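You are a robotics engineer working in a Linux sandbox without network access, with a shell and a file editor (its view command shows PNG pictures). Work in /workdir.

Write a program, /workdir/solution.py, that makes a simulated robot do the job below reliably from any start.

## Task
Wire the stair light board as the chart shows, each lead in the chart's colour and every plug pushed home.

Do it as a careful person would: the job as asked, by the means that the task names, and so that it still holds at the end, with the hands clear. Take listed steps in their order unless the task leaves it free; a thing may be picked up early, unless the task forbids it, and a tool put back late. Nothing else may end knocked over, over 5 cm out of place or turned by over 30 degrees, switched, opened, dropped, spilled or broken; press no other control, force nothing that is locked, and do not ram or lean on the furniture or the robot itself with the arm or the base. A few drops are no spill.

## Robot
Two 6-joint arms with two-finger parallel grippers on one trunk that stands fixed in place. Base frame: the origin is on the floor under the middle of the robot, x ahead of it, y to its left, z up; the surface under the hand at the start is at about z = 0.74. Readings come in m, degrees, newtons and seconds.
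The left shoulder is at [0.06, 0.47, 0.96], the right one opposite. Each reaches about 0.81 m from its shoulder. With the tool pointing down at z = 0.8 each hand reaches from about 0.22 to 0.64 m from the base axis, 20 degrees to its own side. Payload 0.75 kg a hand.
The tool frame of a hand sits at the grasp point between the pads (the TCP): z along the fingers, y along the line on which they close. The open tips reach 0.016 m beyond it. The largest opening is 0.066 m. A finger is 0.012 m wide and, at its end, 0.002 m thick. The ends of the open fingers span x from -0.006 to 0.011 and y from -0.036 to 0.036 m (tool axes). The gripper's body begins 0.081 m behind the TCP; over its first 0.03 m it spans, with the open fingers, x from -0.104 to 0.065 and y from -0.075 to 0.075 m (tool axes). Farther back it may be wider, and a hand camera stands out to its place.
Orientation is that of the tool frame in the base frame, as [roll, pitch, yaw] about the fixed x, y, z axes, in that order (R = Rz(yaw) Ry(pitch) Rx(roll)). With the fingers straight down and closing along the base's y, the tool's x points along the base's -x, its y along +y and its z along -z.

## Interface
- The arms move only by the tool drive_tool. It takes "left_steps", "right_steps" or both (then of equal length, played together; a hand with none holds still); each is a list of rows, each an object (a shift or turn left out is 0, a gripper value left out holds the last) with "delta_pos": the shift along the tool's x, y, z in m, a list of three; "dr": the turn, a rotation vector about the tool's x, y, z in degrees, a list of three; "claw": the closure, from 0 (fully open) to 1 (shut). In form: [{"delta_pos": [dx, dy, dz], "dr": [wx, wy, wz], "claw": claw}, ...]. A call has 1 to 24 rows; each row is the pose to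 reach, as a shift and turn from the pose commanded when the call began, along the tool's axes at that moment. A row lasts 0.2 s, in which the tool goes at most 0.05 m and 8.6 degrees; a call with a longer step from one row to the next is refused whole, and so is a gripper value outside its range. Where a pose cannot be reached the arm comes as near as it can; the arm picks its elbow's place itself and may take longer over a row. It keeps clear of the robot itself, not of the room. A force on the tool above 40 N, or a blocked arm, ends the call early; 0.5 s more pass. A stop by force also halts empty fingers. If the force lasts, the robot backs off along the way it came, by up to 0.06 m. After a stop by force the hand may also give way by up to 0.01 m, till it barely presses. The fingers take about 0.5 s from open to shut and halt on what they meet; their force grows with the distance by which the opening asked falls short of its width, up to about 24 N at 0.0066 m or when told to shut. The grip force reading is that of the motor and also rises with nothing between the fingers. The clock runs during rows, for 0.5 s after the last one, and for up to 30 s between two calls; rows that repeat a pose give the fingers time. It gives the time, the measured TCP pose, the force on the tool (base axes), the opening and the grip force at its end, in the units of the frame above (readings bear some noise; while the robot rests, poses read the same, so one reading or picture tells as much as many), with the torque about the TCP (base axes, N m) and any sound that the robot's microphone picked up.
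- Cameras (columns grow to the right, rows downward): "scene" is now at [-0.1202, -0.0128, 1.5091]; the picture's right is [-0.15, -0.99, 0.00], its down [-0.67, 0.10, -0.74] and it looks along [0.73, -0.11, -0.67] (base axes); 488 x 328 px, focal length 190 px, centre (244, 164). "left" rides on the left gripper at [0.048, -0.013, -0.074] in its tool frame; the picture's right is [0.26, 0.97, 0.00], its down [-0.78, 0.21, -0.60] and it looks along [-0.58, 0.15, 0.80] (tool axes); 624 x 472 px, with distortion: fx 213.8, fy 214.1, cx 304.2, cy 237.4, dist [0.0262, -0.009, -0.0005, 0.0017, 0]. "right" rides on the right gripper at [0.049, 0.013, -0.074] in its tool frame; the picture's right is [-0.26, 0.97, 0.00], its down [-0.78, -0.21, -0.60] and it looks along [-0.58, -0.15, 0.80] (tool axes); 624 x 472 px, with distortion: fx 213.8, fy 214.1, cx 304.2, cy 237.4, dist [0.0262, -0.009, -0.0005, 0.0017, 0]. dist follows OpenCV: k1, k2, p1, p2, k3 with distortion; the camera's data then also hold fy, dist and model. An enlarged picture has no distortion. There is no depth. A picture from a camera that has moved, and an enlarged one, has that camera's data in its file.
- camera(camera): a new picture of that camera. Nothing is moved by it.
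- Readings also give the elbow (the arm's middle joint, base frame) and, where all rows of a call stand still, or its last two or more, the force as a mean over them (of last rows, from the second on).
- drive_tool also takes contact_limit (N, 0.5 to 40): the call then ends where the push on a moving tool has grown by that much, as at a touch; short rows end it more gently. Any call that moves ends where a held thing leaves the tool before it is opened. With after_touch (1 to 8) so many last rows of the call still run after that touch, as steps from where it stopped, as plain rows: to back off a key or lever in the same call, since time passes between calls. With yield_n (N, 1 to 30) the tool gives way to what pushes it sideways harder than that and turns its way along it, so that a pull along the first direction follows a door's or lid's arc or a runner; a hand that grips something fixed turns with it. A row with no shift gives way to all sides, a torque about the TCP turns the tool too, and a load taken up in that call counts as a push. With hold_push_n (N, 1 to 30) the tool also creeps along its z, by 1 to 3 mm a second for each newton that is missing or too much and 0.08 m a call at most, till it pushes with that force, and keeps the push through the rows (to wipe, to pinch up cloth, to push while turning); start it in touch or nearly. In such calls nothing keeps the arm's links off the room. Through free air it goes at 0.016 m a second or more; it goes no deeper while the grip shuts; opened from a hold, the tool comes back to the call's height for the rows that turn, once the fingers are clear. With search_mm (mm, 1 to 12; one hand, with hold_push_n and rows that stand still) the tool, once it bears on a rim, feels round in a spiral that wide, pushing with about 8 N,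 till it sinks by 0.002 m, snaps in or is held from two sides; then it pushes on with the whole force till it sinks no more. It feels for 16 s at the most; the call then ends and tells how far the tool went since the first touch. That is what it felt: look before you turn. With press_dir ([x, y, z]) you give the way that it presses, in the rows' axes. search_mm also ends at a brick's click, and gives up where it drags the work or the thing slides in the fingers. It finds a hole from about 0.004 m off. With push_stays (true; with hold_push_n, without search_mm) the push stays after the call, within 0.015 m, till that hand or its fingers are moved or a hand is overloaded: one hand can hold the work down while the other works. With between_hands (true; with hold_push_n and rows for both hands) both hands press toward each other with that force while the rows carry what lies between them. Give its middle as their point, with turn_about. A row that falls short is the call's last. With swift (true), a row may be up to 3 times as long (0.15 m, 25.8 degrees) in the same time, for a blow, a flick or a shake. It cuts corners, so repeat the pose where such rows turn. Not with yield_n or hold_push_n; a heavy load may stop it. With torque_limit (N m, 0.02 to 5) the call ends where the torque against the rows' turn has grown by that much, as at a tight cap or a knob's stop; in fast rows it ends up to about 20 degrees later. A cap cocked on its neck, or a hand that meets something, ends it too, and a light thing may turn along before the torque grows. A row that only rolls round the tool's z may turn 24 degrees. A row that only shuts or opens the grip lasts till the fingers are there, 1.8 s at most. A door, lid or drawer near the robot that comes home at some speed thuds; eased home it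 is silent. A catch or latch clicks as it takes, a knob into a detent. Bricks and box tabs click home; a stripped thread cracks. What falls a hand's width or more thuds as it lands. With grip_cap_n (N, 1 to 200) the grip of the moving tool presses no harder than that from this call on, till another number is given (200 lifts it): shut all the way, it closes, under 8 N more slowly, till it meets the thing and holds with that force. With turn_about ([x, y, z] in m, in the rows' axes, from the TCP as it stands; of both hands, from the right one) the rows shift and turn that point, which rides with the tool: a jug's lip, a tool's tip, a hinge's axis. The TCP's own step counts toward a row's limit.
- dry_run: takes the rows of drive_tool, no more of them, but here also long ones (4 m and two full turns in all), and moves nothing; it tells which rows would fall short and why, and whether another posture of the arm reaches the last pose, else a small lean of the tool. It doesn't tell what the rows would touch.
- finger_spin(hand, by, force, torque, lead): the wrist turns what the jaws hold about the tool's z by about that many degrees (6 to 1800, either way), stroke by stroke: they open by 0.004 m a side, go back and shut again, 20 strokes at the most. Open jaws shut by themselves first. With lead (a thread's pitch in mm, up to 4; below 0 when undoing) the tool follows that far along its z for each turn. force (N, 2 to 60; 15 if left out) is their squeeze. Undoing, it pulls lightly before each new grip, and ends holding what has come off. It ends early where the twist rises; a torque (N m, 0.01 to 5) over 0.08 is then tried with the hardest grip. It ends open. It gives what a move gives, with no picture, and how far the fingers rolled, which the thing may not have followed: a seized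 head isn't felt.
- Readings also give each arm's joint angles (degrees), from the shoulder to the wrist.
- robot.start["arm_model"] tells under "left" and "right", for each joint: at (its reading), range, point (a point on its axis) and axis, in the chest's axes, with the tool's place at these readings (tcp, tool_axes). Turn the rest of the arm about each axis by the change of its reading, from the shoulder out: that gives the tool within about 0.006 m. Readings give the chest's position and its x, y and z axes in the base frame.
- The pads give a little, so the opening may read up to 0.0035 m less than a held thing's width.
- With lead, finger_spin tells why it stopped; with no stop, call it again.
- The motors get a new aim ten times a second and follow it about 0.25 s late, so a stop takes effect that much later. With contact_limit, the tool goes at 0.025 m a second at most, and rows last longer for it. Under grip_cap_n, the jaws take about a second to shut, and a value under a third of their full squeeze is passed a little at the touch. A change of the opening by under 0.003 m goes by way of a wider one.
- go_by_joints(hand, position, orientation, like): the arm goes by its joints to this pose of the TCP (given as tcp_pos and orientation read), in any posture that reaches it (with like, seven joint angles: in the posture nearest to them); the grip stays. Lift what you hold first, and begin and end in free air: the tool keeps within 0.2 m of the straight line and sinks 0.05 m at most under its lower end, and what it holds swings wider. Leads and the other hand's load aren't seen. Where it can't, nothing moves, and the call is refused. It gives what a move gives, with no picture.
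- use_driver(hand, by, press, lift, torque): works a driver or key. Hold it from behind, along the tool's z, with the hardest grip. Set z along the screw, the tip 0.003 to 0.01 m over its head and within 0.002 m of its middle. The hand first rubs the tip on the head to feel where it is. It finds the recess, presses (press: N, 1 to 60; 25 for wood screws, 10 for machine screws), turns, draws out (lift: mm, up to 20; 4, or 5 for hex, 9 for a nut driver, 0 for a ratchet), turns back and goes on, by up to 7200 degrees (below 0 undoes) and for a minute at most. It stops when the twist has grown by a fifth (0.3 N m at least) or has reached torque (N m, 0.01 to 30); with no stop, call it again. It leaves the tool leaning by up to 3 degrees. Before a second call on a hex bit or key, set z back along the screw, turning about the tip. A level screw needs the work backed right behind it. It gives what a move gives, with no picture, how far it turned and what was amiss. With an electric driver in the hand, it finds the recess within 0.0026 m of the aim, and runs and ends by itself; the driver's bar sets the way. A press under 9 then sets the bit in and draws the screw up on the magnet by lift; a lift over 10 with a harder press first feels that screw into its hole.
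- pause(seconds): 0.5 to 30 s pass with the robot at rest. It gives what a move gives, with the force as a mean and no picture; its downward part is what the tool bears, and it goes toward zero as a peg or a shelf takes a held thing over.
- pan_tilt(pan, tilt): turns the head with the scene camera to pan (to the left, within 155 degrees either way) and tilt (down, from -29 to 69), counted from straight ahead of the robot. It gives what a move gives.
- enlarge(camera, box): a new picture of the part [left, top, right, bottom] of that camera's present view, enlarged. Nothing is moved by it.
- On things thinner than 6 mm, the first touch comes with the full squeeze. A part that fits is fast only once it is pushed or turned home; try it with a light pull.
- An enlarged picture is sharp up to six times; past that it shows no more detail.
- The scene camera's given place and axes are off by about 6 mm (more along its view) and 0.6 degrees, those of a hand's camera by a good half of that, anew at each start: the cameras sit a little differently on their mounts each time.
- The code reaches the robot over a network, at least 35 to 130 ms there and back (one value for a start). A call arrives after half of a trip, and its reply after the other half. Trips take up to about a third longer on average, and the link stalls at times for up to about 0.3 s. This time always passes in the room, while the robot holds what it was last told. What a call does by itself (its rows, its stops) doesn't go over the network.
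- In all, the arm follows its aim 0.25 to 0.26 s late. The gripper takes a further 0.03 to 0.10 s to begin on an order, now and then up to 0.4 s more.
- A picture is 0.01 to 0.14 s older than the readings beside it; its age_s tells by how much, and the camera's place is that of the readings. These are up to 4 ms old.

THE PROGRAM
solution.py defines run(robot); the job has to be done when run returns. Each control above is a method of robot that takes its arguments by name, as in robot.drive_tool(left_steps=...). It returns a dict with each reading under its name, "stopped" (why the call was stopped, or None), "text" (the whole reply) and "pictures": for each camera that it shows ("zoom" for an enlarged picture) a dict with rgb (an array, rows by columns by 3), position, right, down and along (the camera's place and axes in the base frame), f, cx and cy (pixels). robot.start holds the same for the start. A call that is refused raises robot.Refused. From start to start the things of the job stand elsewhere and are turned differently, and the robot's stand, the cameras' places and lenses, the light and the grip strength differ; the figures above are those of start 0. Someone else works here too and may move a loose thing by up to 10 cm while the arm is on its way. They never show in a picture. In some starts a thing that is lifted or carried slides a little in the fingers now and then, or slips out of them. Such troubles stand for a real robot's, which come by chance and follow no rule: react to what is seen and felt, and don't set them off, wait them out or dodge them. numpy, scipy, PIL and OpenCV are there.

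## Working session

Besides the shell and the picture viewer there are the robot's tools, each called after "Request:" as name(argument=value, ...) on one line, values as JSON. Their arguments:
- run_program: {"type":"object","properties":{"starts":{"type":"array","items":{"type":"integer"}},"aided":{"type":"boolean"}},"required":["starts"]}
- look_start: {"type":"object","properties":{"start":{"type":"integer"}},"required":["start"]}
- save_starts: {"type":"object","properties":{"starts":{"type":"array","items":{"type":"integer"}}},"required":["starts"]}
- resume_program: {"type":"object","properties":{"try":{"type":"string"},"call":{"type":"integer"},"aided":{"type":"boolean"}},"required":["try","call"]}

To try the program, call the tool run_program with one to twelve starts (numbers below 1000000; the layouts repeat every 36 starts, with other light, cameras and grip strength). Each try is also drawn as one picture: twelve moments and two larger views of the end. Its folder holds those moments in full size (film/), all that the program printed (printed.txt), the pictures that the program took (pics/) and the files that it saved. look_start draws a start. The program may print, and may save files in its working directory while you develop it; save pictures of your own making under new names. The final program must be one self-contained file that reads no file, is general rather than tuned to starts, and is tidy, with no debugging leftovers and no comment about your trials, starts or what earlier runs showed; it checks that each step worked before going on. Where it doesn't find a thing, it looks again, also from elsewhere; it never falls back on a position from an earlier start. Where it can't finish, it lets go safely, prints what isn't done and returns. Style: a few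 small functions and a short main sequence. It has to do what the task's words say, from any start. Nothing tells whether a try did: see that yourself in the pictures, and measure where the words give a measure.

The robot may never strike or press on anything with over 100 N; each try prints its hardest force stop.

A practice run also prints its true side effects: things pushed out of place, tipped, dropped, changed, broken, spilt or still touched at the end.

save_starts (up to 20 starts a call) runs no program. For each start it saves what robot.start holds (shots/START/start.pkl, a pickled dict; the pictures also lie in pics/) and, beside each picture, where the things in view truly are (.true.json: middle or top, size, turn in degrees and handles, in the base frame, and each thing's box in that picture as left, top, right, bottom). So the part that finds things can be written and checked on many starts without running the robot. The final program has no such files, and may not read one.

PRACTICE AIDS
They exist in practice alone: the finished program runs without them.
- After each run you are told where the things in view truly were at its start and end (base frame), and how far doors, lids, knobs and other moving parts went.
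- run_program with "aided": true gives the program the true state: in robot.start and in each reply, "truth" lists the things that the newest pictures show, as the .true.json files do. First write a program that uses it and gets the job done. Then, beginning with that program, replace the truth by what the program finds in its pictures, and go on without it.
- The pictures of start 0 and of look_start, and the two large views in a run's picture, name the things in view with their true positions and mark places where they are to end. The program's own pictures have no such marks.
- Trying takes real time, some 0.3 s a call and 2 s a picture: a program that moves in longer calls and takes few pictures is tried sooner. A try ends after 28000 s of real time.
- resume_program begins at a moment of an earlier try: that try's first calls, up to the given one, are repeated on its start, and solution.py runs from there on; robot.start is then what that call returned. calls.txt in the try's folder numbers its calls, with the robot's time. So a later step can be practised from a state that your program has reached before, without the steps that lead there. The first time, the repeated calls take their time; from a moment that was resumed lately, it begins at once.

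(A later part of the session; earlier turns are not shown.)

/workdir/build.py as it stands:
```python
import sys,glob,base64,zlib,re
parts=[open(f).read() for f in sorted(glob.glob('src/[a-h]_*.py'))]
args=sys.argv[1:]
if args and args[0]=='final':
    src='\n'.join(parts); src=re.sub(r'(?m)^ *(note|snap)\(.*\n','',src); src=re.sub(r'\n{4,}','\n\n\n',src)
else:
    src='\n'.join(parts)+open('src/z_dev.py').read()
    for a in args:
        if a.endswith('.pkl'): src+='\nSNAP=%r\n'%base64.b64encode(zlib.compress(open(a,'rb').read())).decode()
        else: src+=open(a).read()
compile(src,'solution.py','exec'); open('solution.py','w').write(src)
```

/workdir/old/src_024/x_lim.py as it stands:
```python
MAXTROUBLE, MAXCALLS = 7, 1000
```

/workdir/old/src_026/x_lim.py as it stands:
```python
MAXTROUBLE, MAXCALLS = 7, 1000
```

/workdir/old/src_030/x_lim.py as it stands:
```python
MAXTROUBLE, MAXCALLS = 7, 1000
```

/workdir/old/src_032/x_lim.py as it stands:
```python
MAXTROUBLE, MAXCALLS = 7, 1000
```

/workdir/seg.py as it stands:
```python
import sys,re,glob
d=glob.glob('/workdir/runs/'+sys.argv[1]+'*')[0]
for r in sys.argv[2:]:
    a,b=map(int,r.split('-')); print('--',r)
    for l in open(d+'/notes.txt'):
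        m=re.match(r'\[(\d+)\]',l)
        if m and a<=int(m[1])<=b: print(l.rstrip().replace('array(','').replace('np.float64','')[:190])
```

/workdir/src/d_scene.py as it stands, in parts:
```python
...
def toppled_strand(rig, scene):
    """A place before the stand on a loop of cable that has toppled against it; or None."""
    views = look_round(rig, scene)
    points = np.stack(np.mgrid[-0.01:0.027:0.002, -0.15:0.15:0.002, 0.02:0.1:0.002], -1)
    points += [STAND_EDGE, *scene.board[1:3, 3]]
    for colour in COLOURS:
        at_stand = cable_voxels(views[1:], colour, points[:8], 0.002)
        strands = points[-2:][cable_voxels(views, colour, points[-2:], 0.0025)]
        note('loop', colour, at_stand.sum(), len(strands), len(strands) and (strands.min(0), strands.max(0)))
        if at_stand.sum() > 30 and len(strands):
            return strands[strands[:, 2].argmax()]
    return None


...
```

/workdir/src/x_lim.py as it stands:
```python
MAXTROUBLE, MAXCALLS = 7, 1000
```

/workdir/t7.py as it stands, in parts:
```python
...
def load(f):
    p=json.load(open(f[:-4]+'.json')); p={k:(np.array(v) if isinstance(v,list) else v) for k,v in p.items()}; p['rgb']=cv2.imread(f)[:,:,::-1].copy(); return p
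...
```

View /workdir/v/a.png

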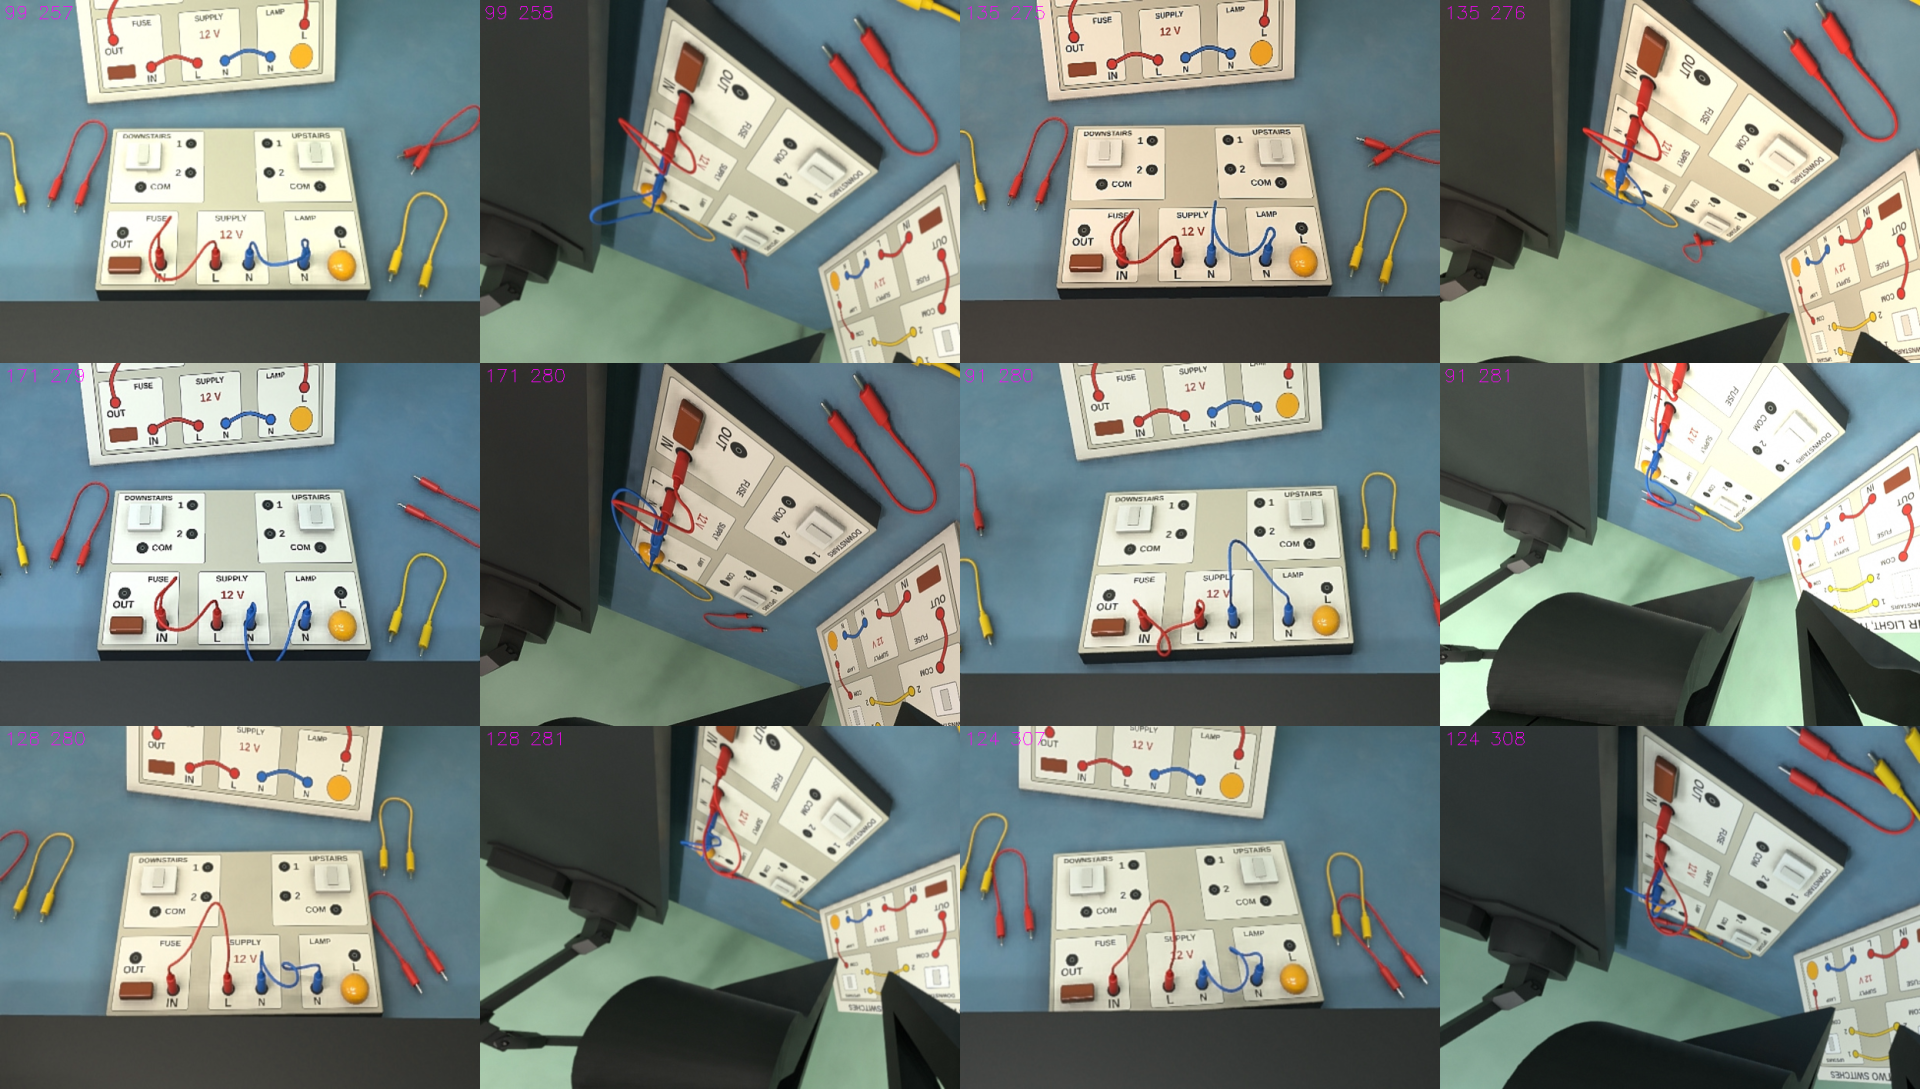

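```bash
cd /workdir && sed -i 's/-0.15:0.15:0.002, 0.02:0.1/-0.2:0.2:0.002, 0.02:0.1/' src/d_scene.py; cat t64.py | head -40; python3 t64.py 036 2>&1 | tail -15;  python3 t64.py 037 2>&1 | tail -15; python3 seg.py 037_start124 180-210 | cut -c1-150; python3 seg.py 036_start92 183-222 | cut -c1-150
```

```text
import re,glob,sys,collections
C=collections.Counter(); rows=[]
for d in sorted(glob.glob('runs/'+sys.argv[1]+'_*')):
    N=open(d+'/notes.txt').read().split('\n'); sock=None; att=None; k=0
    for i,l in enumerate(N):
        m=re.search(r'(PLAN|LAY AGAIN) \S+ (left|right).*-> (.*?) b(\d+)',l)
        if m: sock=m[2][0]+' '+m[3]; k=0
        if re.match(r'\[\d+\] socket',l):
            n=l.split()[0]; side=[x for x in N[i-5:i] if x.startswith(n+' side')]
            ok=False
            for s in side:
                sh=[float(x) for x in re.findall(r'\[([^\[\]]*)\]',s)[3].split()]; ok|=min(sh)>.45 and sum(sh)>1.25
            k+=1; att=dict(run=d[5:],n=n,sock=sock,side=ok,k=k,good=False); rows.append(att)
        m=re.search(r'pushed (True|False) (\S+)',l)
        if m and att and float(m[2])>7: att['good']=True
for side in (True,False):
    for first in (True,False):
        r=[x for x in rows if x['side']==side and (x['k']==1)==first]; print('side',side,'first',first,sum(x['good'] for x in r),'/',len(r))
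print(collections.Counter(x['sock'] for x in rows if not x['side'] and x['k']==1))
print([(x['run'][4:],x['n'],x['sock'],x['side']) for x in rows if not x['good'] and x['k']==1])
side True first True 24 / 24
side True first False 0 / 0
side False first True 8 / 9
side False first False 0 / 1
Counter({'r supply N': 4, 'l supply N': 2, 'r supply L': 1, 'r lamp N': 1, 'l supply L': 1})
[('start92', '[203]', 'r supply N', False)]
side True first True 15 / 15
side True first False 0 / 0
side False first True 10 / 11
side False first False 0 / 1
Counter({'r supply N': 4, 'r lamp N': 3, 'r supply L': 2, 'l supply N': 2})
[('start124', '[188]', 'r supply N', False)]
-- 180-210
[181] locate [ 0.7 -0.4 -0.2] [ 0.98 -0.19 -0.  ] 0.82 TRUE d[119. -46.  -6.] z0.789 tilt 0/90
[183] at grasp [ 1.1  0.8 -0.1]
[184] gripped 0.0107 [ 5.9  0.  12.2] th 90 piv [ 3.4 -1.6]
[188] held [ 6.6  1.6 12.4] th 90 piv [ 4.2 -1.9] [0.68] TRUE d[-10. -24.  15.] z0.789 tilt 0/50
[188] socket [-0.5 -0.1 -0.6] tip [-2.2 -1.8  9.5]
[189] over [-0.4  0.9  2.2] [ 0.6 -0.8 -0. ]
[190] set in [0.7 2.9 0.7] TRUE d[ -9. -22.   6.] z0.789 tilt 0/50
[191] set in [-0.   3.5 -1.2] TRUE d[ -9. -21.   4.] z0.789 tilt 0/49
[192] set in [-0.3  3.  -1.5] TRUE d[-10. -22.   4.] z0.789 tilt 0/49
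[201] vaulted -7.0
[203] wide [-1.7  1.4 12.4] th 86 piv [-4.  -2.1] 0.38 -> [-7.5  1.8  7.6] th 68 piv [-10.3  -1.1] 0.57
[203] held [-1.7  1.4 12.4] th 86 piv [-4.  -2.1] [0.38] TRUE d[ 11. -41.   6.] z0.789 tilt 0/47
[203] stood [  3.    4.9 -10.8] 19.0
[204] pull 2 [-0.4 -1.5  0.6] [2.9, 3.3, -6.3]
[205] pull 5 [0.8 1.  4.8] [-0.5, 0.4, -6.2]
[206] pull 8 [ 2.2  1.9 10. ] [2.7, 3.9, -6.4]
[207] pull 11 [ 3.7  3.2 19. ] [4.2, 6.1, -5.8]
[210] wide [ 1.5  1.9 10.7] th 24 piv [-0.3 -1. ] 0.21 -> [-7.4  1.9  7.6] th 68 piv [-10.3  -1.1] 0.53
[210] held [-7.4  1.9  7.6] th 68 piv [-10.3  -1.1] [0.53] TRUE d[  6. -44.  34.] z0.789 tilt 0/28
[210] socket [0.1 0.2 0.3] tip [  9.7 -15.7  22. ]
[210] TROUBLE the blue plug has slipped in the fingers
-- 183-222
[185] standing [-0.  -0.3] 0.73 0.67 gap -0.2 TRUE d[  -5. -116.   -2.] z0.789 tilt 0/1
[190] board 0.9 0.0
[193] snap 9 loose 3 standing 3 home t 357.1
[193] LANDED ([54.7, 29.7,  6. ]), (124.6), (76.0))
[193] PLAN 8.0 right [ 0.351 -0.016  0.781] th80 g0 (0.4) -> supply N b35 sw45 (3.1)
[196] locate [-0.8  0.7 -1.1] [ 0.97 -0.24 -0.01] 0.86 TRUE d[113. -74.  -9.] z0.789 tilt 0/90
[198] at grasp [ 0.2 -0.   0.8]
[199] gripped 0.0105 [ 7.1  0.  11.7] th 80 piv [ 4.7 -0.4]
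[203] held [ 7.5 -1.2 12.8] th 80 piv [ 5.4 -1.4] [0.83] TRUE d[-17. -27.  14.] z0.789 tilt 0/45
[203] socket [ 0.1  0.3 -0.8] tip [-0.9 -0.6  9.2]
[207] over [-1.3  0.7  2.4] [ 0.4 -0.9 -0. ]
[208] set in [-1.6  0.9 -1.1] TRUE d[-16. -25.   3.] z0.789 tilt 0/45
[209] set in [-1.3  1.4 -1.5] TRUE d[-16. -24.   3.] z0.789 tilt 0/45
[210] set in [-1.4  2.6 -2.4] TRUE d[-16. -23.   2.] z0.789 tilt 0/44
[219] vaulted 0.4
[221] held [-0.4 -1.   7.3] th 38 piv [-4.3 -0.3] [0.8] TRUE d[ -8. -44.  11.] z0.789 tilt 0/3
[221] stood [ 0.6 -1.5 -1.1] 3.0
[222] push 1 [ 1.2  0.3 23.6] 1.0 [-1.5, -4.8, 11.4] TRUE d[ -5. -42.  11.] z0.789 tilt 0/1
```

```bash
cd /workdir && cp -r src old/src_038 && echo "MAXTROUBLE, MAXCALLS = 9, 1300" > src/x_lim.py && python3 build.py src/x_lim.py
```

```text
(no output)
```

Request:
run_program(starts=[155,164,160,207,163,73,74,76,78,80,84,86], aided=true)

```text
start 155: the program ran to its end; ended at 1226 s after 774 calls; force stops 2, the hardest at 40 N; side effects: none; picture: runs/038_start155/film.png
truly, at the start (base frame, m): red lead middle [0.382, 0.278, 0.743]; red plug middle [0.299, 0.292, 0.746], turned -85.0 degrees; red plug middle [0.303, 0.25, 0.746], turned -85.0 degrees; red lead middle [0.351, -0.225, 0.743]; red plug middle [0.272, -0.2, 0.746], turned -93.0 degrees; red plug middle [0.269, -0.242, 0.746], turned -93.0 degrees; yellow lead middle [0.49, 0.355, 0.743]; yellow plug middle [0.409, 0.376, 0.746], turned -90.0 degrees; yellow plug middle [0.409, 0.334, 0.746], turned -90.0 degrees; yellow lead middle [0.509, -0.211, 0.743]; yellow plug middle [0.429, -0.189, 0.746], turned -90.0 degrees; yellow plug middle [0.429, -0.231, 0.746], turned -90.0 degrees; red lead middle [0.573, 0.445, 0.743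]; red plug middle [0.494, 0.474, 0.746], turned -96.0 degrees; red plug middle [0.49, 0.432, 0.746], turned -96.0 degrees; blue lead middle [0.479, -0.375, 0.743]
truly, at the end (base frame, m): red lead middle [0.264, 0.106, 0.857]; red plug middle [0.256, 0.065, 0.789], turned -167.0 degrees; red plug middle [0.255, 0.138, 0.789], turned -56.0 degrees; red lead middle [0.315, -0.074, 0.844]; red plug middle [0.299, -0.107, 0.789], turned -133.0 degrees; red plug middle [0.366, -0.087, 0.788], turned -29.0 degrees; yellow lead middle [0.402, 0.035, 0.852]; yellow plug middle [0.388, -0.015, 0.789], turned -134.0 degrees; yellow plug middle [0.388, 0.101, 0.789], turned -123.0 degrees; yellow lead middle [0.466, 0.046, 0.847]; yellow plug middle [0.436, 0.101, 0.789], turned -160.0 degrees; yellow plug middle [0.436, -0.015, 0.789], turned -30.0 degrees; red lead middle [0.327, 0.156, 0.85]; red plug middle [0.298, 0.193, 0.788], turned 151.0 degrees; red plug middle [0.365, 0.173, 0.789], turned -142.0 degrees; blue lead middle [0.293, -0.018, 0.823]
blue lead: the blue plug has slipped in the fingers
All the leads are plugged home.
1 troubles 774 calls 3491 s

start 164: the program ran to its end; ended at 959 s after 645 calls; force stops 0; side effects: none; picture: runs/038_start164/film.png
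truly, at the start (base frame, m): red lead middle [0.374, 0.296, 0.743]; red plug middle [0.29, 0.3, 0.746], turned -78.0 degrees; red plug middle [0.299, 0.259, 0.746], turned -78.0 degrees; red lead middle [0.356, -0.18, 0.743]; red plug middle [0.273, -0.195, 0.746], turned -65.0 degrees; red plug middle [0.291, -0.233, 0.746], turned -65.0 degrees; yellow lead middle [0.457, 0.351, 0.743]; yellow plug middle [0.379, 0.38, 0.746], turned -96.0 degrees; yellow plug middle [0.374, 0.339, 0.746], turned -96.0 degrees; yellow lead middle [0.532, -0.208, 0.743]; yellow plug middle [0.454, -0.178, 0.746], turned -96.0 degrees; yellow plug middle [0.45, -0.22, 0.746], turned -96.0 degrees; red lead middle [0.458, 0.43, 0.743]; red plug middle [0.389, 0.478, 0.746], turned -110.0 degrees; red plug middle [0.375, 0.438, 0.746], turned -110.0 degrees; blue lead middle [0.423, -0.383, 0.743]
truly, at the end (base frame, m): red lead middle [0.246, 0.112, 0.839]; red plug middle [0.239, 0.058, 0.789], turned -166.0 degrees; red plug middle [0.237, 0.131, 0.789], turned -59.0 degrees; red lead middle [0.322, -0.068, 0.847]; red plug middle [0.285, -0.113, 0.788], turned 5.0 degrees; red plug middle [0.351, -0.092, 0.789], turned -28.0 degrees; yellow lead middle [0.453, 0.04, 0.84]; yellow plug middle [0.418, 0.097, 0.789], turned -144.0 degrees; yellow plug middle [0.42, -0.019, 0.789], turned 4.0 degrees; yellow lead middle [0.404, 0.039, 0.844]; yellow plug middle [0.37, 0.096, 0.788], turned 173.0 degrees; yellow plug middle [0.372, -0.02, 0.788], turned -39.0 degrees; red lead middle [0.307, 0.189, 0.856]; red plug middle [0.279, 0.187, 0.789], turned 38.0 degrees; red plug middle [0.346, 0.168, 0.789], turned -125.0 degrees; blue lead middle [0.232, -0.03, 0.854]
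All the leads are plugged home.
0 troubles 645 calls 2754 s

start 160: the program ran to its end; ended at 895 s after 608 calls; force stops 0; side effects: none; picture: runs/038_start160/film.png
truly, at the start (base frame, m): red lead middle [0.416, 0.196, 0.743]; red plug middle [0.332, 0.198, 0.746], turned -78.0 degrees; red plug middle [0.341, 0.158, 0.746], turned -77.0 degrees; red lead middle [0.336, -0.34, 0.743]; red plug middle [0.254, -0.354, 0.746], turned -66.0 degrees; red plug middle [0.271, -0.393, 0.746], turned -66.0 degrees; yellow lead middle [0.486, 0.243, 0.743]; yellow plug middle [0.407, 0.271, 0.746], turned -96.0 degrees; yellow plug middle [0.403, 0.231, 0.746], turned -94.0 degrees; yellow lead middle [0.408, -0.327, 0.743]; yellow plug middle [0.33, -0.295, 0.746], turned -98.0 degrees; yellow plug middle [0.326, -0.338, 0.746], turned -97.0 degrees; red lead middle [0.455, 0.343, 0.743]; red plug middle [0.374, 0.365, 0.746], turned -91.0 degrees; red plug middle [0.374, 0.323, 0.746], turned -91.0 degrees; blue lead middle [0.401, -0.497, 0.743]
truly, at the end (base frame, m): red lead middle [0.31, 0.044, 0.846]; red plug middle [0.337, 0.071, 0.789], turned -155.0 degrees; red plug middle [0.269, 0.087, 0.789], turned 173.0 degrees; red lead middle [0.319, -0.176, 0.855]; red plug middle [0.352, -0.188, 0.789], turned -52.0 degrees; red plug middle [0.286, -0.212, 0.789], turned 33.0 degrees; yellow lead middle [0.446, -0.054, 0.847]; yellow plug middle [0.411, 0.003, 0.789], turned -133.0 degrees; yellow plug middle [0.418, -0.112, 0.789], turned -17.0 degrees; yellow lead middle [0.401, -0.056, 0.838]; yellow plug middle [0.363, 0.001, 0.788], turned 171.0 degrees; yellow plug middle [0.37, -0.115, 0.789], turned -41.0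 degrees; red lead middle [0.215, -0.002, 0.856]; red plug middle [0.234, -0.043, 0.789], turned 161.0 degrees; red plug middle [0.229, 0.03, 0.789], turned -119.0 degrees; blue lead middle [0.235, -0.143, 0.82]
All the leads are plugged home.
0 troubles 608 calls 2545 s

start 207: the program ran to its end; ended at 925 s after 608 calls; force stops 0; side effects: none; picture: runs/038_start207/film.png
truly, at the start (base frame, m): red lead middle [0.448, 0.195, 0.743]; red plug middle [0.373, 0.233, 0.746], turned -102.0 degrees; red plug middle [0.365, 0.192, 0.746], turned -102.0 degrees; red lead middle [0.495, -0.387, 0.743]; red plug middle [0.442, -0.322, 0.746], turned -127.0 degrees; red plug middle [0.417, -0.356, 0.746], turned -127.0 degrees; yellow lead middle [0.43, 0.333, 0.743]; yellow plug middle [0.347, 0.321, 0.746], turned -67.0 degrees; yellow plug middle [0.364, 0.282, 0.746], turned -67.0 degrees; yellow lead middle [0.328, -0.313, 0.743]; yellow plug middle [0.265, -0.257, 0.746], turned -117.0 degrees; yellow plug middle [0.246, -0.295, 0.746], turned -117.0 degrees; red lead middle [0.506, 0.365, 0.743]; red plug middle [0.44, 0.417, 0.746], turned -114.0 degrees; red plug middle [0.424, 0.379, 0.746], turned -113.0 degrees; blue lead middle [0.45, -0.401, 0.744]
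truly, at the end (base frame, m): red lead middle [0.324, 0.086, 0.855]; red plug middle [0.293, 0.119, 0.789], turned -174.0 degrees; red plug middle [0.359, 0.099, 0.789], turned -132.0 degrees; red lead middle [0.304, -0.152, 0.84]; red plug middle [0.36, -0.161, 0.789], turned 145.0 degrees; red plug middle [0.293, -0.181, 0.788], turned 36.0 degrees; yellow lead middle [0.412, -0.033, 0.848]; yellow plug middle [0.382, 0.027, 0.789], turned -147.0 degrees; yellow plug middle [0.382, -0.089, 0.789], turned -36.0 degrees; yellow lead middle [0.454, -0.03, 0.843]; yellow plug middle [0.43, -0.089, 0.789], turned -34.0 degrees; yellow plug middle [0.43, 0.027, 0.789], turned -59.0 degrees; red lead middle [0.25, 0.005, 0.816]; red plug middle [0.25, 0.064, 0.789], turned 0.0 degrees; red plug middle [0.25, -0.009, 0.789], turned -171.0 degrees; blue lead middle [0.277, -0.067, 0.843]
All the leads are plugged home.
0 troubles 608 calls 2749 s

start 163: the program ran to its end; ended at 1101 s after 739 calls; force stops 1, the hardest at 40 N; side effects: none; picture: runs/038_start163/film.png
truly, at the start (base frame, m): red lead middle [0.335, 0.311, 0.743]; red plug middle [0.26, 0.349, 0.746], turned -102.0 degrees; red plug middle [0.251, 0.308, 0.746], turned -102.0 degrees; red lead middle [0.376, -0.23, 0.743]; red plug middle [0.292, -0.219, 0.746], turned -83.0 degrees; red plug middle [0.298, -0.26, 0.746], turned -83.0 degrees; yellow lead middle [0.334, 0.47, 0.743]; yellow plug middle [0.254, 0.447, 0.746], turned -59.0 degrees; yellow plug middle [0.275, 0.411, 0.746], turned -60.0 degrees; yellow lead middle [0.485, -0.153, 0.743]; yellow plug middle [0.407, -0.124, 0.746], turned -95.0 degrees; yellow plug middle [0.403, -0.166, 0.746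], turned -95.0 degrees; red lead middle [0.501, 0.53, 0.743]; red plug middle [0.419, 0.512, 0.746], turned -63.0 degrees; red plug middle [0.438, 0.475, 0.746], turned -63.0 degrees; blue lead middle [0.544, -0.396, 0.743]
truly, at the end (base frame, m): red lead middle [0.266, 0.147, 0.859]; red plug middle [0.266, 0.112, 0.789], turned -168.0 degrees; red plug middle [0.263, 0.185, 0.789], turned -75.0 degrees; red lead middle [0.359, -0.012, 0.835]; red plug middle [0.315, -0.059, 0.789], turned -117.0 degrees; red plug middle [0.381, -0.036, 0.789], turned -44.0 degrees; yellow lead middle [0.422, 0.091, 0.837]; yellow plug middle [0.401, 0.037, 0.788], turned 167.0 degrees; yellow plug middle [0.396, 0.152, 0.789], turned -158.0 degrees; yellow lead middle [0.482, 0.096, 0.834]; yellow plug middle [0.444, 0.154, 0.789], turned -159.0 degrees; yellow plug middle [0.448, 0.038, 0.789], turned -31.0 degrees; red lead middle [0.325, 0.209, 0.848]; red plug middle [0.372, 0.224, 0.789], turned -120.0 degrees; red plug middle [0.304, 0.241, 0.789], turned -40.0 degrees; blue lead middle [0.27, 0.064, 0.826]
blue lead: the blue plug has slipped in the fingers
All the leads are plugged home.
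1 troubles 739 calls 3089 s

start 73: the program ran to its end; ended at 943 s after 615 calls; force stops 0; side effects: none; picture: runs/038_start73/film.png
truly, at the start (base frame, m): red lead middle [0.521, 0.319, 0.743]; red plug middle [0.442, 0.348, 0.746], turned -95.0 degrees; red plug middle [0.438, 0.306, 0.746], turned -95.0 degrees; red lead middle [0.433, -0.257, 0.743]; red plug middle [0.37, -0.203, 0.746], turned -116.0 degrees; red plug middle [0.351, -0.24, 0.746], turned -116.0 degrees; yellow lead middle [0.628, 0.423, 0.743]; yellow plug middle [0.545, 0.412, 0.746], turned -68.0 degrees; yellow plug middle [0.561, 0.373, 0.746], turned -68.0 degrees; yellow lead middle [0.597, -0.166, 0.743]; yellow plug middle [0.517, -0.142, 0.746], turned -92.0 degrees; yellow plug middle [0.516, -0.184, 0.746], turned -92.0 degrees; red lead middle [0.59, 0.493, 0.743]; red plug middle [0.509, 0.514, 0.746], turned -119.0 degrees; wiring board middle [0.449, 0.095, 0.767], turned -91.0 degrees; wiring chart middle [0.743, 0.194, 0.873], turned -86.0 degrees
truly, at the end (base frame, m): red lead middle [0.397, 0.149, 0.844]; red plug middle [0.362, 0.191, 0.789], turned -122.0 degrees; red plug middle [0.361, 0.118, 0.789], turned -102.0 degrees; red lead middle [0.442, -0.06, 0.861]; red plug middle [0.469, -0.035, 0.789], turned -165.0 degrees; red plug middle [0.401, -0.054, 0.789], turned -64.0 degrees; yellow lead middle [0.52, 0.094, 0.853]; yellow plug middle [0.493, 0.152, 0.788], turned -118.0 degrees; yellow plug middle [0.492, 0.036, 0.789], turned -83.0 degrees; yellow lead middle [0.573, 0.094, 0.842]; yellow plug middle [0.541, 0.151, 0.789], turned -148.0 degrees; yellow plug middle [0.54, 0.036, 0.789], turned -25.0 degrees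; red lead middle [0.449, 0.243, 0.866]; red plug middle [0.405, 0.245, 0.789], turned -98.0 degrees; red plug middle [0.472, 0.224, 0.788], turned -8.0 degrees; blue lead middle [0.395, 0.054, 0.831]
All the leads are plugged home.
0 troubles 615 calls 2815 s

start 74: the program ran to its end; ended at 961 s after 625 calls; force stops 0; side effects: none; picture: runs/038_start74/film.png
truly, at the start (base frame, m): red lead middle [0.56, 0.325, 0.743]; red plug middle [0.496, 0.351, 0.746], turned -89.0 degrees; red plug middle [0.496, 0.309, 0.746], turned -89.0 degrees; red lead middle [0.4, -0.249, 0.743]; red plug middle [0.337, -0.194, 0.746], turned -117.0 degrees; red plug middle [0.319, -0.231, 0.746], turned -117.0 degrees; yellow lead middle [0.485, 0.43, 0.743]; yellow plug middle [0.402, 0.432, 0.746], turned -77.0 degrees; yellow plug middle [0.411, 0.391, 0.746], turned -77.0 degrees; yellow lead middle [0.487, -0.17, 0.743]; yellow plug middle [0.407, -0.149, 0.746], turned -90.0 degrees; yellow plug middle [0.407, -0.191, 0.746], turned -90.0 degrees; red lead middle [0.392, 0.426, 0.743]; red plug middle [0.309, 0.411, 0.746], turned -65.0 degrees; red plug middle [0.327, 0.373, 0.746], turned -65.0 degrees; blue lead middle [0.4, -0.321, 0.743]
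truly, at the end (base frame, m): red lead middle [0.416, 0.225, 0.851]; red plug middle [0.371, 0.225, 0.788], turned -83.0 degrees; red plug middle [0.436, 0.201, 0.789], turned 0.0 degrees; red lead middle [0.374, -0.039, 0.837]; red plug middle [0.419, -0.059, 0.788], turned -101.0 degrees; red plug middle [0.351, -0.074, 0.789], turned 112.0 degrees; yellow lead middle [0.485, 0.07, 0.837]; yellow plug middle [0.453, 0.128, 0.789], turned -122.0 degrees; yellow plug middle [0.446, 0.012, 0.789], turned -13.0 degrees; yellow lead middle [0.532, 0.063, 0.835]; yellow plug middle [0.501, 0.124, 0.789], turned -151.0 degrees; yellow plug middle [0.494, 0.009, 0.789], turned -36.0 degrees; red lead middle [0.343, 0.13, 0.853]; red plug middle [0.319, 0.101, 0.789], turned -134.0 degrees; red plug middle [0.324, 0.173, 0.789], turned -83.0 degrees; blue lead middle [0.295, 0.026, 0.851]
yellow lead: the left hand fell short of its aim
red lead: the red plug is not where it was seen
red lead: the red plug is not where it was seen
All the leads are plugged home.
3 troubles 625 calls 2625 s

start 76: the program ran to its end; ended at 958 s after 600 calls; force stops 0; side effects: none; picture: runs/038_start76/film.png
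truly, at the start (base frame, m): red lead middle [0.505, 0.204, 0.743]; red plug middle [0.428, 0.238, 0.746], turned -99.0 degrees; red plug middle [0.422, 0.196, 0.746], turned -99.0 degrees; red lead middle [0.561, -0.351, 0.743]; yellow lead middle [0.6, 0.317, 0.743]; yellow plug middle [0.517, 0.31, 0.746], turned -70.0 degrees; yellow plug middle [0.531, 0.27, 0.746], turned -70.0 degrees; yellow lead middle [0.473, -0.283, 0.743]; yellow plug middle [0.389, -0.286, 0.746], turned -73.0 degrees; yellow plug middle [0.401, -0.326, 0.746], turned -73.0 degrees; red lead middle [0.418, 0.39, 0.743]; red plug middle [0.345, 0.432, 0.746], turned -105.0 degrees; red plug middle [0.334, 0.391, 0.746], turned -105.0 degrees; blue lead middle [0.362, -0.353, 0.743]; blue plug middle [0.277, -0.363, 0.746], turned -52.0 degrees; blue plug middle [0.303, -0.396, 0.746], turned -52.0 degrees
truly, at the end (base frame, m): red lead middle [0.434, 0.122, 0.841]; red plug middle [0.403, 0.119, 0.788], turned -131.0 degrees; red plug middle [0.47, 0.099, 0.789], turned -6.0 degrees; red lead middle [0.432, -0.163, 0.859]; red plug middle [0.403, -0.181, 0.789], turned 174.0 degrees; red plug middle [0.47, -0.161, 0.789], turned -61.0 degrees; yellow lead middle [0.575, -0.029, 0.834]; yellow plug middle [0.54, 0.027, 0.789], turned -141.0 degrees; yellow plug middle [0.54, -0.089, 0.789], turned -28.0 degrees; yellow lead middle [0.526, -0.032, 0.842]; yellow plug middle [0.492, 0.027, 0.789], turned -162.0 degrees; yellow plug middle [0.492, -0.089, 0.789], turned -58.0 degrees; red lead middle [0.34, 0.021, 0.807]; red plug middle [0.36, -0.009, 0.789], turned -63.0 degrees; red plug middle [0.36, 0.064, 0.789], turned -152.0 degrees; blue lead middle [0.396, -0.096, 0.847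]
All the leads are plugged home.
0 troubles 600 calls 2694 s

start 78: the program ran to its end; ended at 918 s after 588 calls; force stops 0; side effects: none; picture: runs/038_start78/film.png
truly, at the start (base frame, m): red lead middle [0.453, 0.177, 0.743]; red plug middle [0.387, 0.224, 0.746], turned -118.0 degrees; red plug middle [0.368, 0.187, 0.746], turned -118.0 degrees; red lead middle [0.461, -0.352, 0.743]; red plug middle [0.385, -0.316, 0.746], turned -101.0 degrees; red plug middle [0.377, -0.357, 0.746], turned -101.0 degrees; yellow lead middle [0.531, 0.29, 0.743]; yellow plug middle [0.457, 0.328, 0.746], turned -102.0 degrees; yellow plug middle [0.448, 0.287, 0.746], turned -102.0 degrees; yellow lead middle [0.381, -0.285, 0.743]; yellow plug middle [0.302, -0.261, 0.746], turned -95.0 degrees; yellow plug middle [0.298, -0.303, 0.746], turned -95.0 degrees; red lead middle [0.558, 0.443, 0.743]; red plug middle [0.474, 0.438, 0.746], turned -72.0 degrees; red plug middle [0.487, 0.398, 0.746], turned -72.0 degrees; blue plug middle [0.477, -0.449, 0.746], turned -128.0 degrees
truly, at the end (base frame, m): red lead middle [0.367, 0.132, 0.844]; red plug middle [0.332, 0.117, 0.788], turned -136.0 degrees; red plug middle [0.399, 0.098, 0.789], turned -6.0 degrees; red lead middle [0.357, -0.161, 0.855]; red plug middle [0.335, -0.183, 0.789], turned 178.0 degrees; red plug middle [0.402, -0.163, 0.789], turned -67.0 degrees; yellow lead middle [0.504, -0.031, 0.843]; yellow plug middle [0.47, 0.026, 0.789], turned -128.0 degrees; yellow plug middle [0.471, -0.09, 0.789], turned -27.0 degrees; yellow lead middle [0.45, -0.029, 0.852]; yellow plug middle [0.422, 0.026, 0.788], turned -163.0 degrees; yellow plug middle [0.423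, -0.091, 0.789], turned -50.0 degrees; red lead middle [0.26, 0.026, 0.829]; red plug middle [0.289, 0.061, 0.789], turned -167.0 degrees; red plug middle [0.29, -0.012, 0.789], turned 84.0 degrees; blue lead middle [0.306, -0.064, 0.814]
All the leads are plugged home.
0 troubles 588 calls 2694 s

start 80: the program ran to its end; ended at 930 s after 643 calls; force stops 0; side effects: none; picture: runs/038_start80/film.png
truly, at the start (base frame, m): red lead middle [0.673, 0.317, 0.743]; red plug middle [0.59, 0.328, 0.746], turned -83.0 degrees; red plug middle [0.595, 0.287, 0.746], turned -83.0 degrees; red lead middle [0.485, -0.229, 0.743]; red plug middle [0.401, -0.236, 0.746], turned -71.0 degrees; red plug middle [0.415, -0.275, 0.746], turned -71.0 degrees; yellow lead middle [0.543, 0.452, 0.743]; yellow plug middle [0.465, 0.423, 0.746], turned -55.0 degrees; yellow plug middle [0.489, 0.389, 0.746], turned -55.0 degrees; yellow lead middle [0.607, -0.215, 0.743]; yellow plug middle [0.548, -0.156, 0.746], turned -121.0 degrees; yellow plug middle [0.527, -0.192, 0.746], turned -121.0 degrees; red lead middle [0.679, 0.491, 0.743]; blue plug middle [0.498, -0.394, 0.746], turned -120.0 degrees; wiring board middle [0.522, 0.079, 0.767], turned -92.0 degrees
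truly, at the end (base frame, m): red lead middle [0.524, 0.223, 0.867]; red plug middle [0.482, 0.23, 0.789], turned -111.0 degrees; red plug middle [0.548, 0.208, 0.789], turned -5.0 degrees; red lead middle [0.511, -0.033, 0.855]; red plug middle [0.473, -0.07, 0.789], turned -52.0 degrees; red plug middle [0.541, -0.052, 0.789], turned -6.0 degrees; yellow lead middle [0.649, 0.074, 0.838]; yellow plug middle [0.616, 0.134, 0.789], turned -127.0 degrees; yellow plug middle [0.613, 0.018, 0.789], turned -90.0 degrees; yellow lead middle [0.6, 0.077, 0.839]; yellow plug middle [0.568, 0.135, 0.789], turned -149.0 degrees; yellow plug middle [0.565, 0.019, 0.789], turned -29.0 degrees; red lead middle [0.437, 0.132, 0.865]; red plug middle [0.435, 0.103, 0.789], turned 136.0 degrees; red plug middle [0.437, 0.176, 0.789], turned -139.0 degrees; blue lead middle [0.431, 0.014, 0.862]
All the leads are plugged home.
0 troubles 643 calls 2654 s

start 84: the program ran to its end; ended at 960 s after 613 calls; force stops 0; side effects: none; picture: runs/038_start84/film.png
truly, at the start (base frame, m): red lead middle [0.556, 0.268, 0.743]; red plug middle [0.476, 0.292, 0.746], turned -93.0 degrees; red plug middle [0.474, 0.25, 0.746], turned -93.0 degrees; red lead middle [0.53, -0.309, 0.744]; red plug middle [0.45, -0.285, 0.746], turned -93.0 degrees; red plug middle [0.448, -0.327, 0.746], turned -92.0 degrees; yellow lead middle [0.435, 0.331, 0.743]; yellow plug middle [0.357, 0.359, 0.746], turned -95.0 degrees; yellow plug middle [0.353, 0.317, 0.746], turned -95.0 degrees; yellow lead middle [0.474, -0.254, 0.743]; yellow plug middle [0.41, -0.199, 0.746], turned -116.0 degrees; yellow plug middle [0.392, -0.237, 0.746], turned -116.0 degrees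; red lead middle [0.509, 0.475, 0.743]; red plug middle [0.427, 0.492, 0.746], turned -87.0 degrees; red plug middle [0.429, 0.45, 0.746], turned -87.0 degrees; blue lead middle [0.606, -0.419, 0.743]
truly, at the end (base frame, m): red lead middle [0.466, 0.183, 0.864]; red plug middle [0.42, 0.187, 0.789], turned -122.0 degrees; red plug middle [0.485, 0.16, 0.789], turned -15.0 degrees; red lead middle [0.415, -0.098, 0.859]; red plug middle [0.387, -0.111, 0.789], turned -178.0 degrees; red plug middle [0.456, -0.098, 0.789], turned -71.0 degrees; yellow lead middle [0.527, 0.026, 0.837]; yellow plug middle [0.499, 0.086, 0.789], turned -139.0 degrees; yellow plug middle [0.486, -0.029, 0.789], turned -5.0 degrees; yellow lead middle [0.575, 0.018, 0.834]; yellow plug middle [0.547, 0.081, 0.789], turned -152.0 degrees; yellow plug middle [0.534, -0.034, 0.789], turned -42.0 degrees; red lead middle [0.397, 0.085, 0.833]; red plug middle [0.364, 0.065, 0.789], turned -118.0 degrees; red plug middle [0.372, 0.137, 0.789], turned -95.0 degrees; blue lead middle [0.393, -0.018, 0.841]
All the leads are plugged home.
0 troubles 613 calls 2728 s

start 86: the program ran to its end; ended at 1116 s after 734 calls; force stops 0; side effects: none; picture: runs/038_start86/film.png
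truly, at the start (base frame, m): red lead middle [0.526, 0.249, 0.743]; red plug middle [0.442, 0.248, 0.746], turned -75.0 degrees; red plug middle [0.453, 0.208, 0.746], turned -75.0 degrees; red lead middle [0.35, -0.297, 0.743]; red plug middle [0.267, -0.307, 0.746], turned -69.0 degrees; red plug middle [0.282, -0.346, 0.746], turned -69.0 degrees; yellow lead middle [0.414, 0.283, 0.743]; yellow plug middle [0.343, 0.323, 0.746], turned -110.0 degrees; yellow plug middle [0.329, 0.284, 0.746], turned -110.0 degrees; yellow lead middle [0.489, -0.224, 0.743]; yellow plug middle [0.408, -0.243, 0.746], turned -62.0 degrees; yellow plug middle [0.428, -0.28, 0.746], turned -62.0 degrees; red lead middle [0.45, 0.409, 0.743]; red plug middle [0.379, 0.455, 0.746], turned -108.0 degrees; red plug middle [0.366, 0.415, 0.746], turned -108.0 degrees; blue lead middle [0.528, -0.427, 0.743]
truly, at the end (base frame, m): red lead middle [0.373, 0.094, 0.856]; red plug middle [0.398, 0.114, 0.789], turned -145.0 degrees; red plug middle [0.33, 0.129, 0.789], turned -156.0 degrees; red lead middle [0.373, -0.145, 0.854]; red plug middle [0.351, -0.171, 0.789], turned -179.0 degrees; red plug middle [0.416, -0.146, 0.789], turned -60.0 degrees; yellow lead middle [0.509, -0.008, 0.843]; yellow plug middle [0.473, 0.047, 0.789], turned -143.0 degrees; yellow plug middle [0.481, -0.069, 0.789], turned -24.0 degrees; yellow lead middle [0.464, -0.013, 0.838]; yellow plug middle [0.425, 0.043, 0.789], turned -180.0 degrees; yellow plug middle [0.433, -0.073, 0.789], turned -55.0 degrees; red lead middle [0.26, 0.031, 0.815]; red plug middle [0.296, -0.002, 0.789], turned -31.0 degrees; red plug middle [0.291, 0.071, 0.789], turned 173.0 degrees; blue lead middle [0.317,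 -0.072, 0.852]
blue lead: the blue plug did not go into supply N
All the leads are plugged home.
1 troubles 734 calls 3173 s
```

```bash
cd /workdir; python3 t64.py 038; for s in 155 163 86 74 160 164 80; do echo == $s; grep -E "loop|TROUBLE|STOPPED|LAY AGAIN|PRESS|FETCH|MOVED" runs/038_start$s/notes.txt | grep -v "loop [a-z]* 0 " | sed 's/array//g; s/np.int64//g' | cut -c1-190; done
```

```text
side True first True 129 / 130
side True first False 2 / 2
side False first True 19 / 25
side False first False 2 / 9
Counter({'r supply N': 12, 'r lamp N': 6, 'l fuse OUT': 3, 'l supply L': 2, 'r lamp L': 1, 'l fuse IN': 1})
[('start155', '[149]', 'r supply N', False), ('start163', '[204]', 'r lamp N', False), ('start163', '[279]', 'r supply N', False), ('start207', '[445]', 'l fuse OUT', False), ('start78', '[278]', 'r lamp N', False), ('start84', '[278]', 'r lamp N', True), ('start86', '[393]', 'r supply N', False)]
== 155
[207] TROUBLE the blue plug has slipped in the fingers
[440] LAY AGAIN 4.4 right [0.383 0.103 0.791] th35 g90 (0.3) -> upstairs 2 b35 sw0 (4.2) L[-42. -13.]
[461] STOPPED stopped in row 1 (right hand): the force on the tool passed its limit at 40 N (the readings are from after the stop); the commanded pose is now the measured one
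[505] LAY AGAIN 2.2 right [ 0.384 -0.013  0.791] th35 g90 (0.2) -> upstairs 2 b35 sw0 (2.0) L[-55.  25.]
[526] STOPPED stopped in row 1 (right hand): the force on the tool passed its limit at 40 N (the readings are from after the stop); the commanded pose is now the measured one
== 163
[226] TROUBLE the blue plug has slipped in the fingers
[249] LAY AGAIN 3.3 right [0.263 0.068 0.792] th30 g90 (0.4) -> supply N b30 sw15 (2.9) L[65. 18.]
[271] STOPPED stopped in row 1 (right hand): the force on the tool passed its limit at 40 N (the readings are from after the stop); the commanded pose is now the measured one
[541] PRESS 11.3 right [0.397 0.037 0.792] th40 g90 (11.3)
== 86
[371] LAY AGAIN 3.5 right [ 0.302 -0.046  0.792] th30 g90 (0.3) -> supply N b30 sw0 (3.2) L[101.  -5.]
[457] TROUBLE the blue plug did not go into supply N
== 74
[183] TROUBLE the left hand fell short of its aim
[404] FETCH 0.0 right [ 0.322 -0.236  0.746] th90 g0 (0.0)
[476] TROUBLE the red plug is not where it was seen
[572] TROUBLE the red plug is not where it was seen
== 160
[235] PRESS 13.9 right [ 0.24  -0.157  0.793] th30 g90 (13.9)
[605] loop red 2 317 (([ 0.214 , -0.0194,  0.7982]), ([0.216 , 0.1006, 0.8722]))
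[608] loop red 2 314 (([ 0.214 , -0.0194,  0.7982]), ([0.216 , 0.1006, 0.8722]))
== 164
[227] PRESS 13.9 right [ 0.234 -0.057  0.79 ] th35 g90 (13.9)
[619] loop red 560 104 (([0.214 , 0.0918, 0.8314]), ([0.216 , 0.1278, 0.8734]))
[623] at loop [0.214  0.1198 0.8734] ([-0.3, -0.4, 3.0], [('red lead', ([0.224, 0.111, 0.847]), ([0.195, 0.058, 0.822]), ([0.239, 0.136, 0.864]))])
[625] gripped loop 0.0024 ([-1.1, 2.1, 2.0], [('red lead', ([0.224, 0.109, 0.847]), ([0.193, 0.058, 0.817]), ([0.239, 0.131, 0.866]))])
[627] carried loop ([-11.1, 8.3, 1.3], [('red lead', ([0.259, 0.109, 0.831]), ([0.238, 0.058, 0.817]), ([0.288, 0.139, 0.844]))])
[633] loop after ([1.7, -0.7, -0.5], [('red lead', ([0.246, 0.112, 0.839]), ([0.237, 0.058, 0.817]), ([0.239, 0.147, 0.85 ]))])
== 80
[269] LAY AGAIN 2.8 left [0.437 0.174 0.791] th45 g90 (0.3) -> fuse IN b45 sw0 (2.6) L[ 17. -64.]
```

```bash
cd /workdir && cat > t68.py <<'E'
import pickle,glob,sys,numpy as np
for d in sorted(glob.glob('runs/'+sys.argv[1]+'_*')):
    L=pickle.load(open(d+'/log.pkl','rb')); last={}
    for n,l in enumerate(L):
        for t in l[2].get('truth') or []:
            if t['name']=='blue plug' and t['tilt']<10 and t['centre'][2]<0.8: last[round(t['centre'][1]/0.02)]=(n,round(t['centre'][2],4))
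    print(d[5:],len(L),last)
E
python3 t68.py 038
```

```text
038_start155 774 {}
038_start160 608 {}
038_start163 739 {}
038_start164 645 {}
038_start207 608 {}
038_start73 615 {4: (599, 0.789)}
038_start74 625 {}
038_start76 600 {-3: (589, 0.789), -6: (589, 0.789)}
038_start78 588 {-3: (577, 0.789), -6: (578, 0.789)}
038_start80 643 {3: (633, 0.789), -1: (627, 0.789)}
038_start84 613 {}
038_start86 734 {}
```

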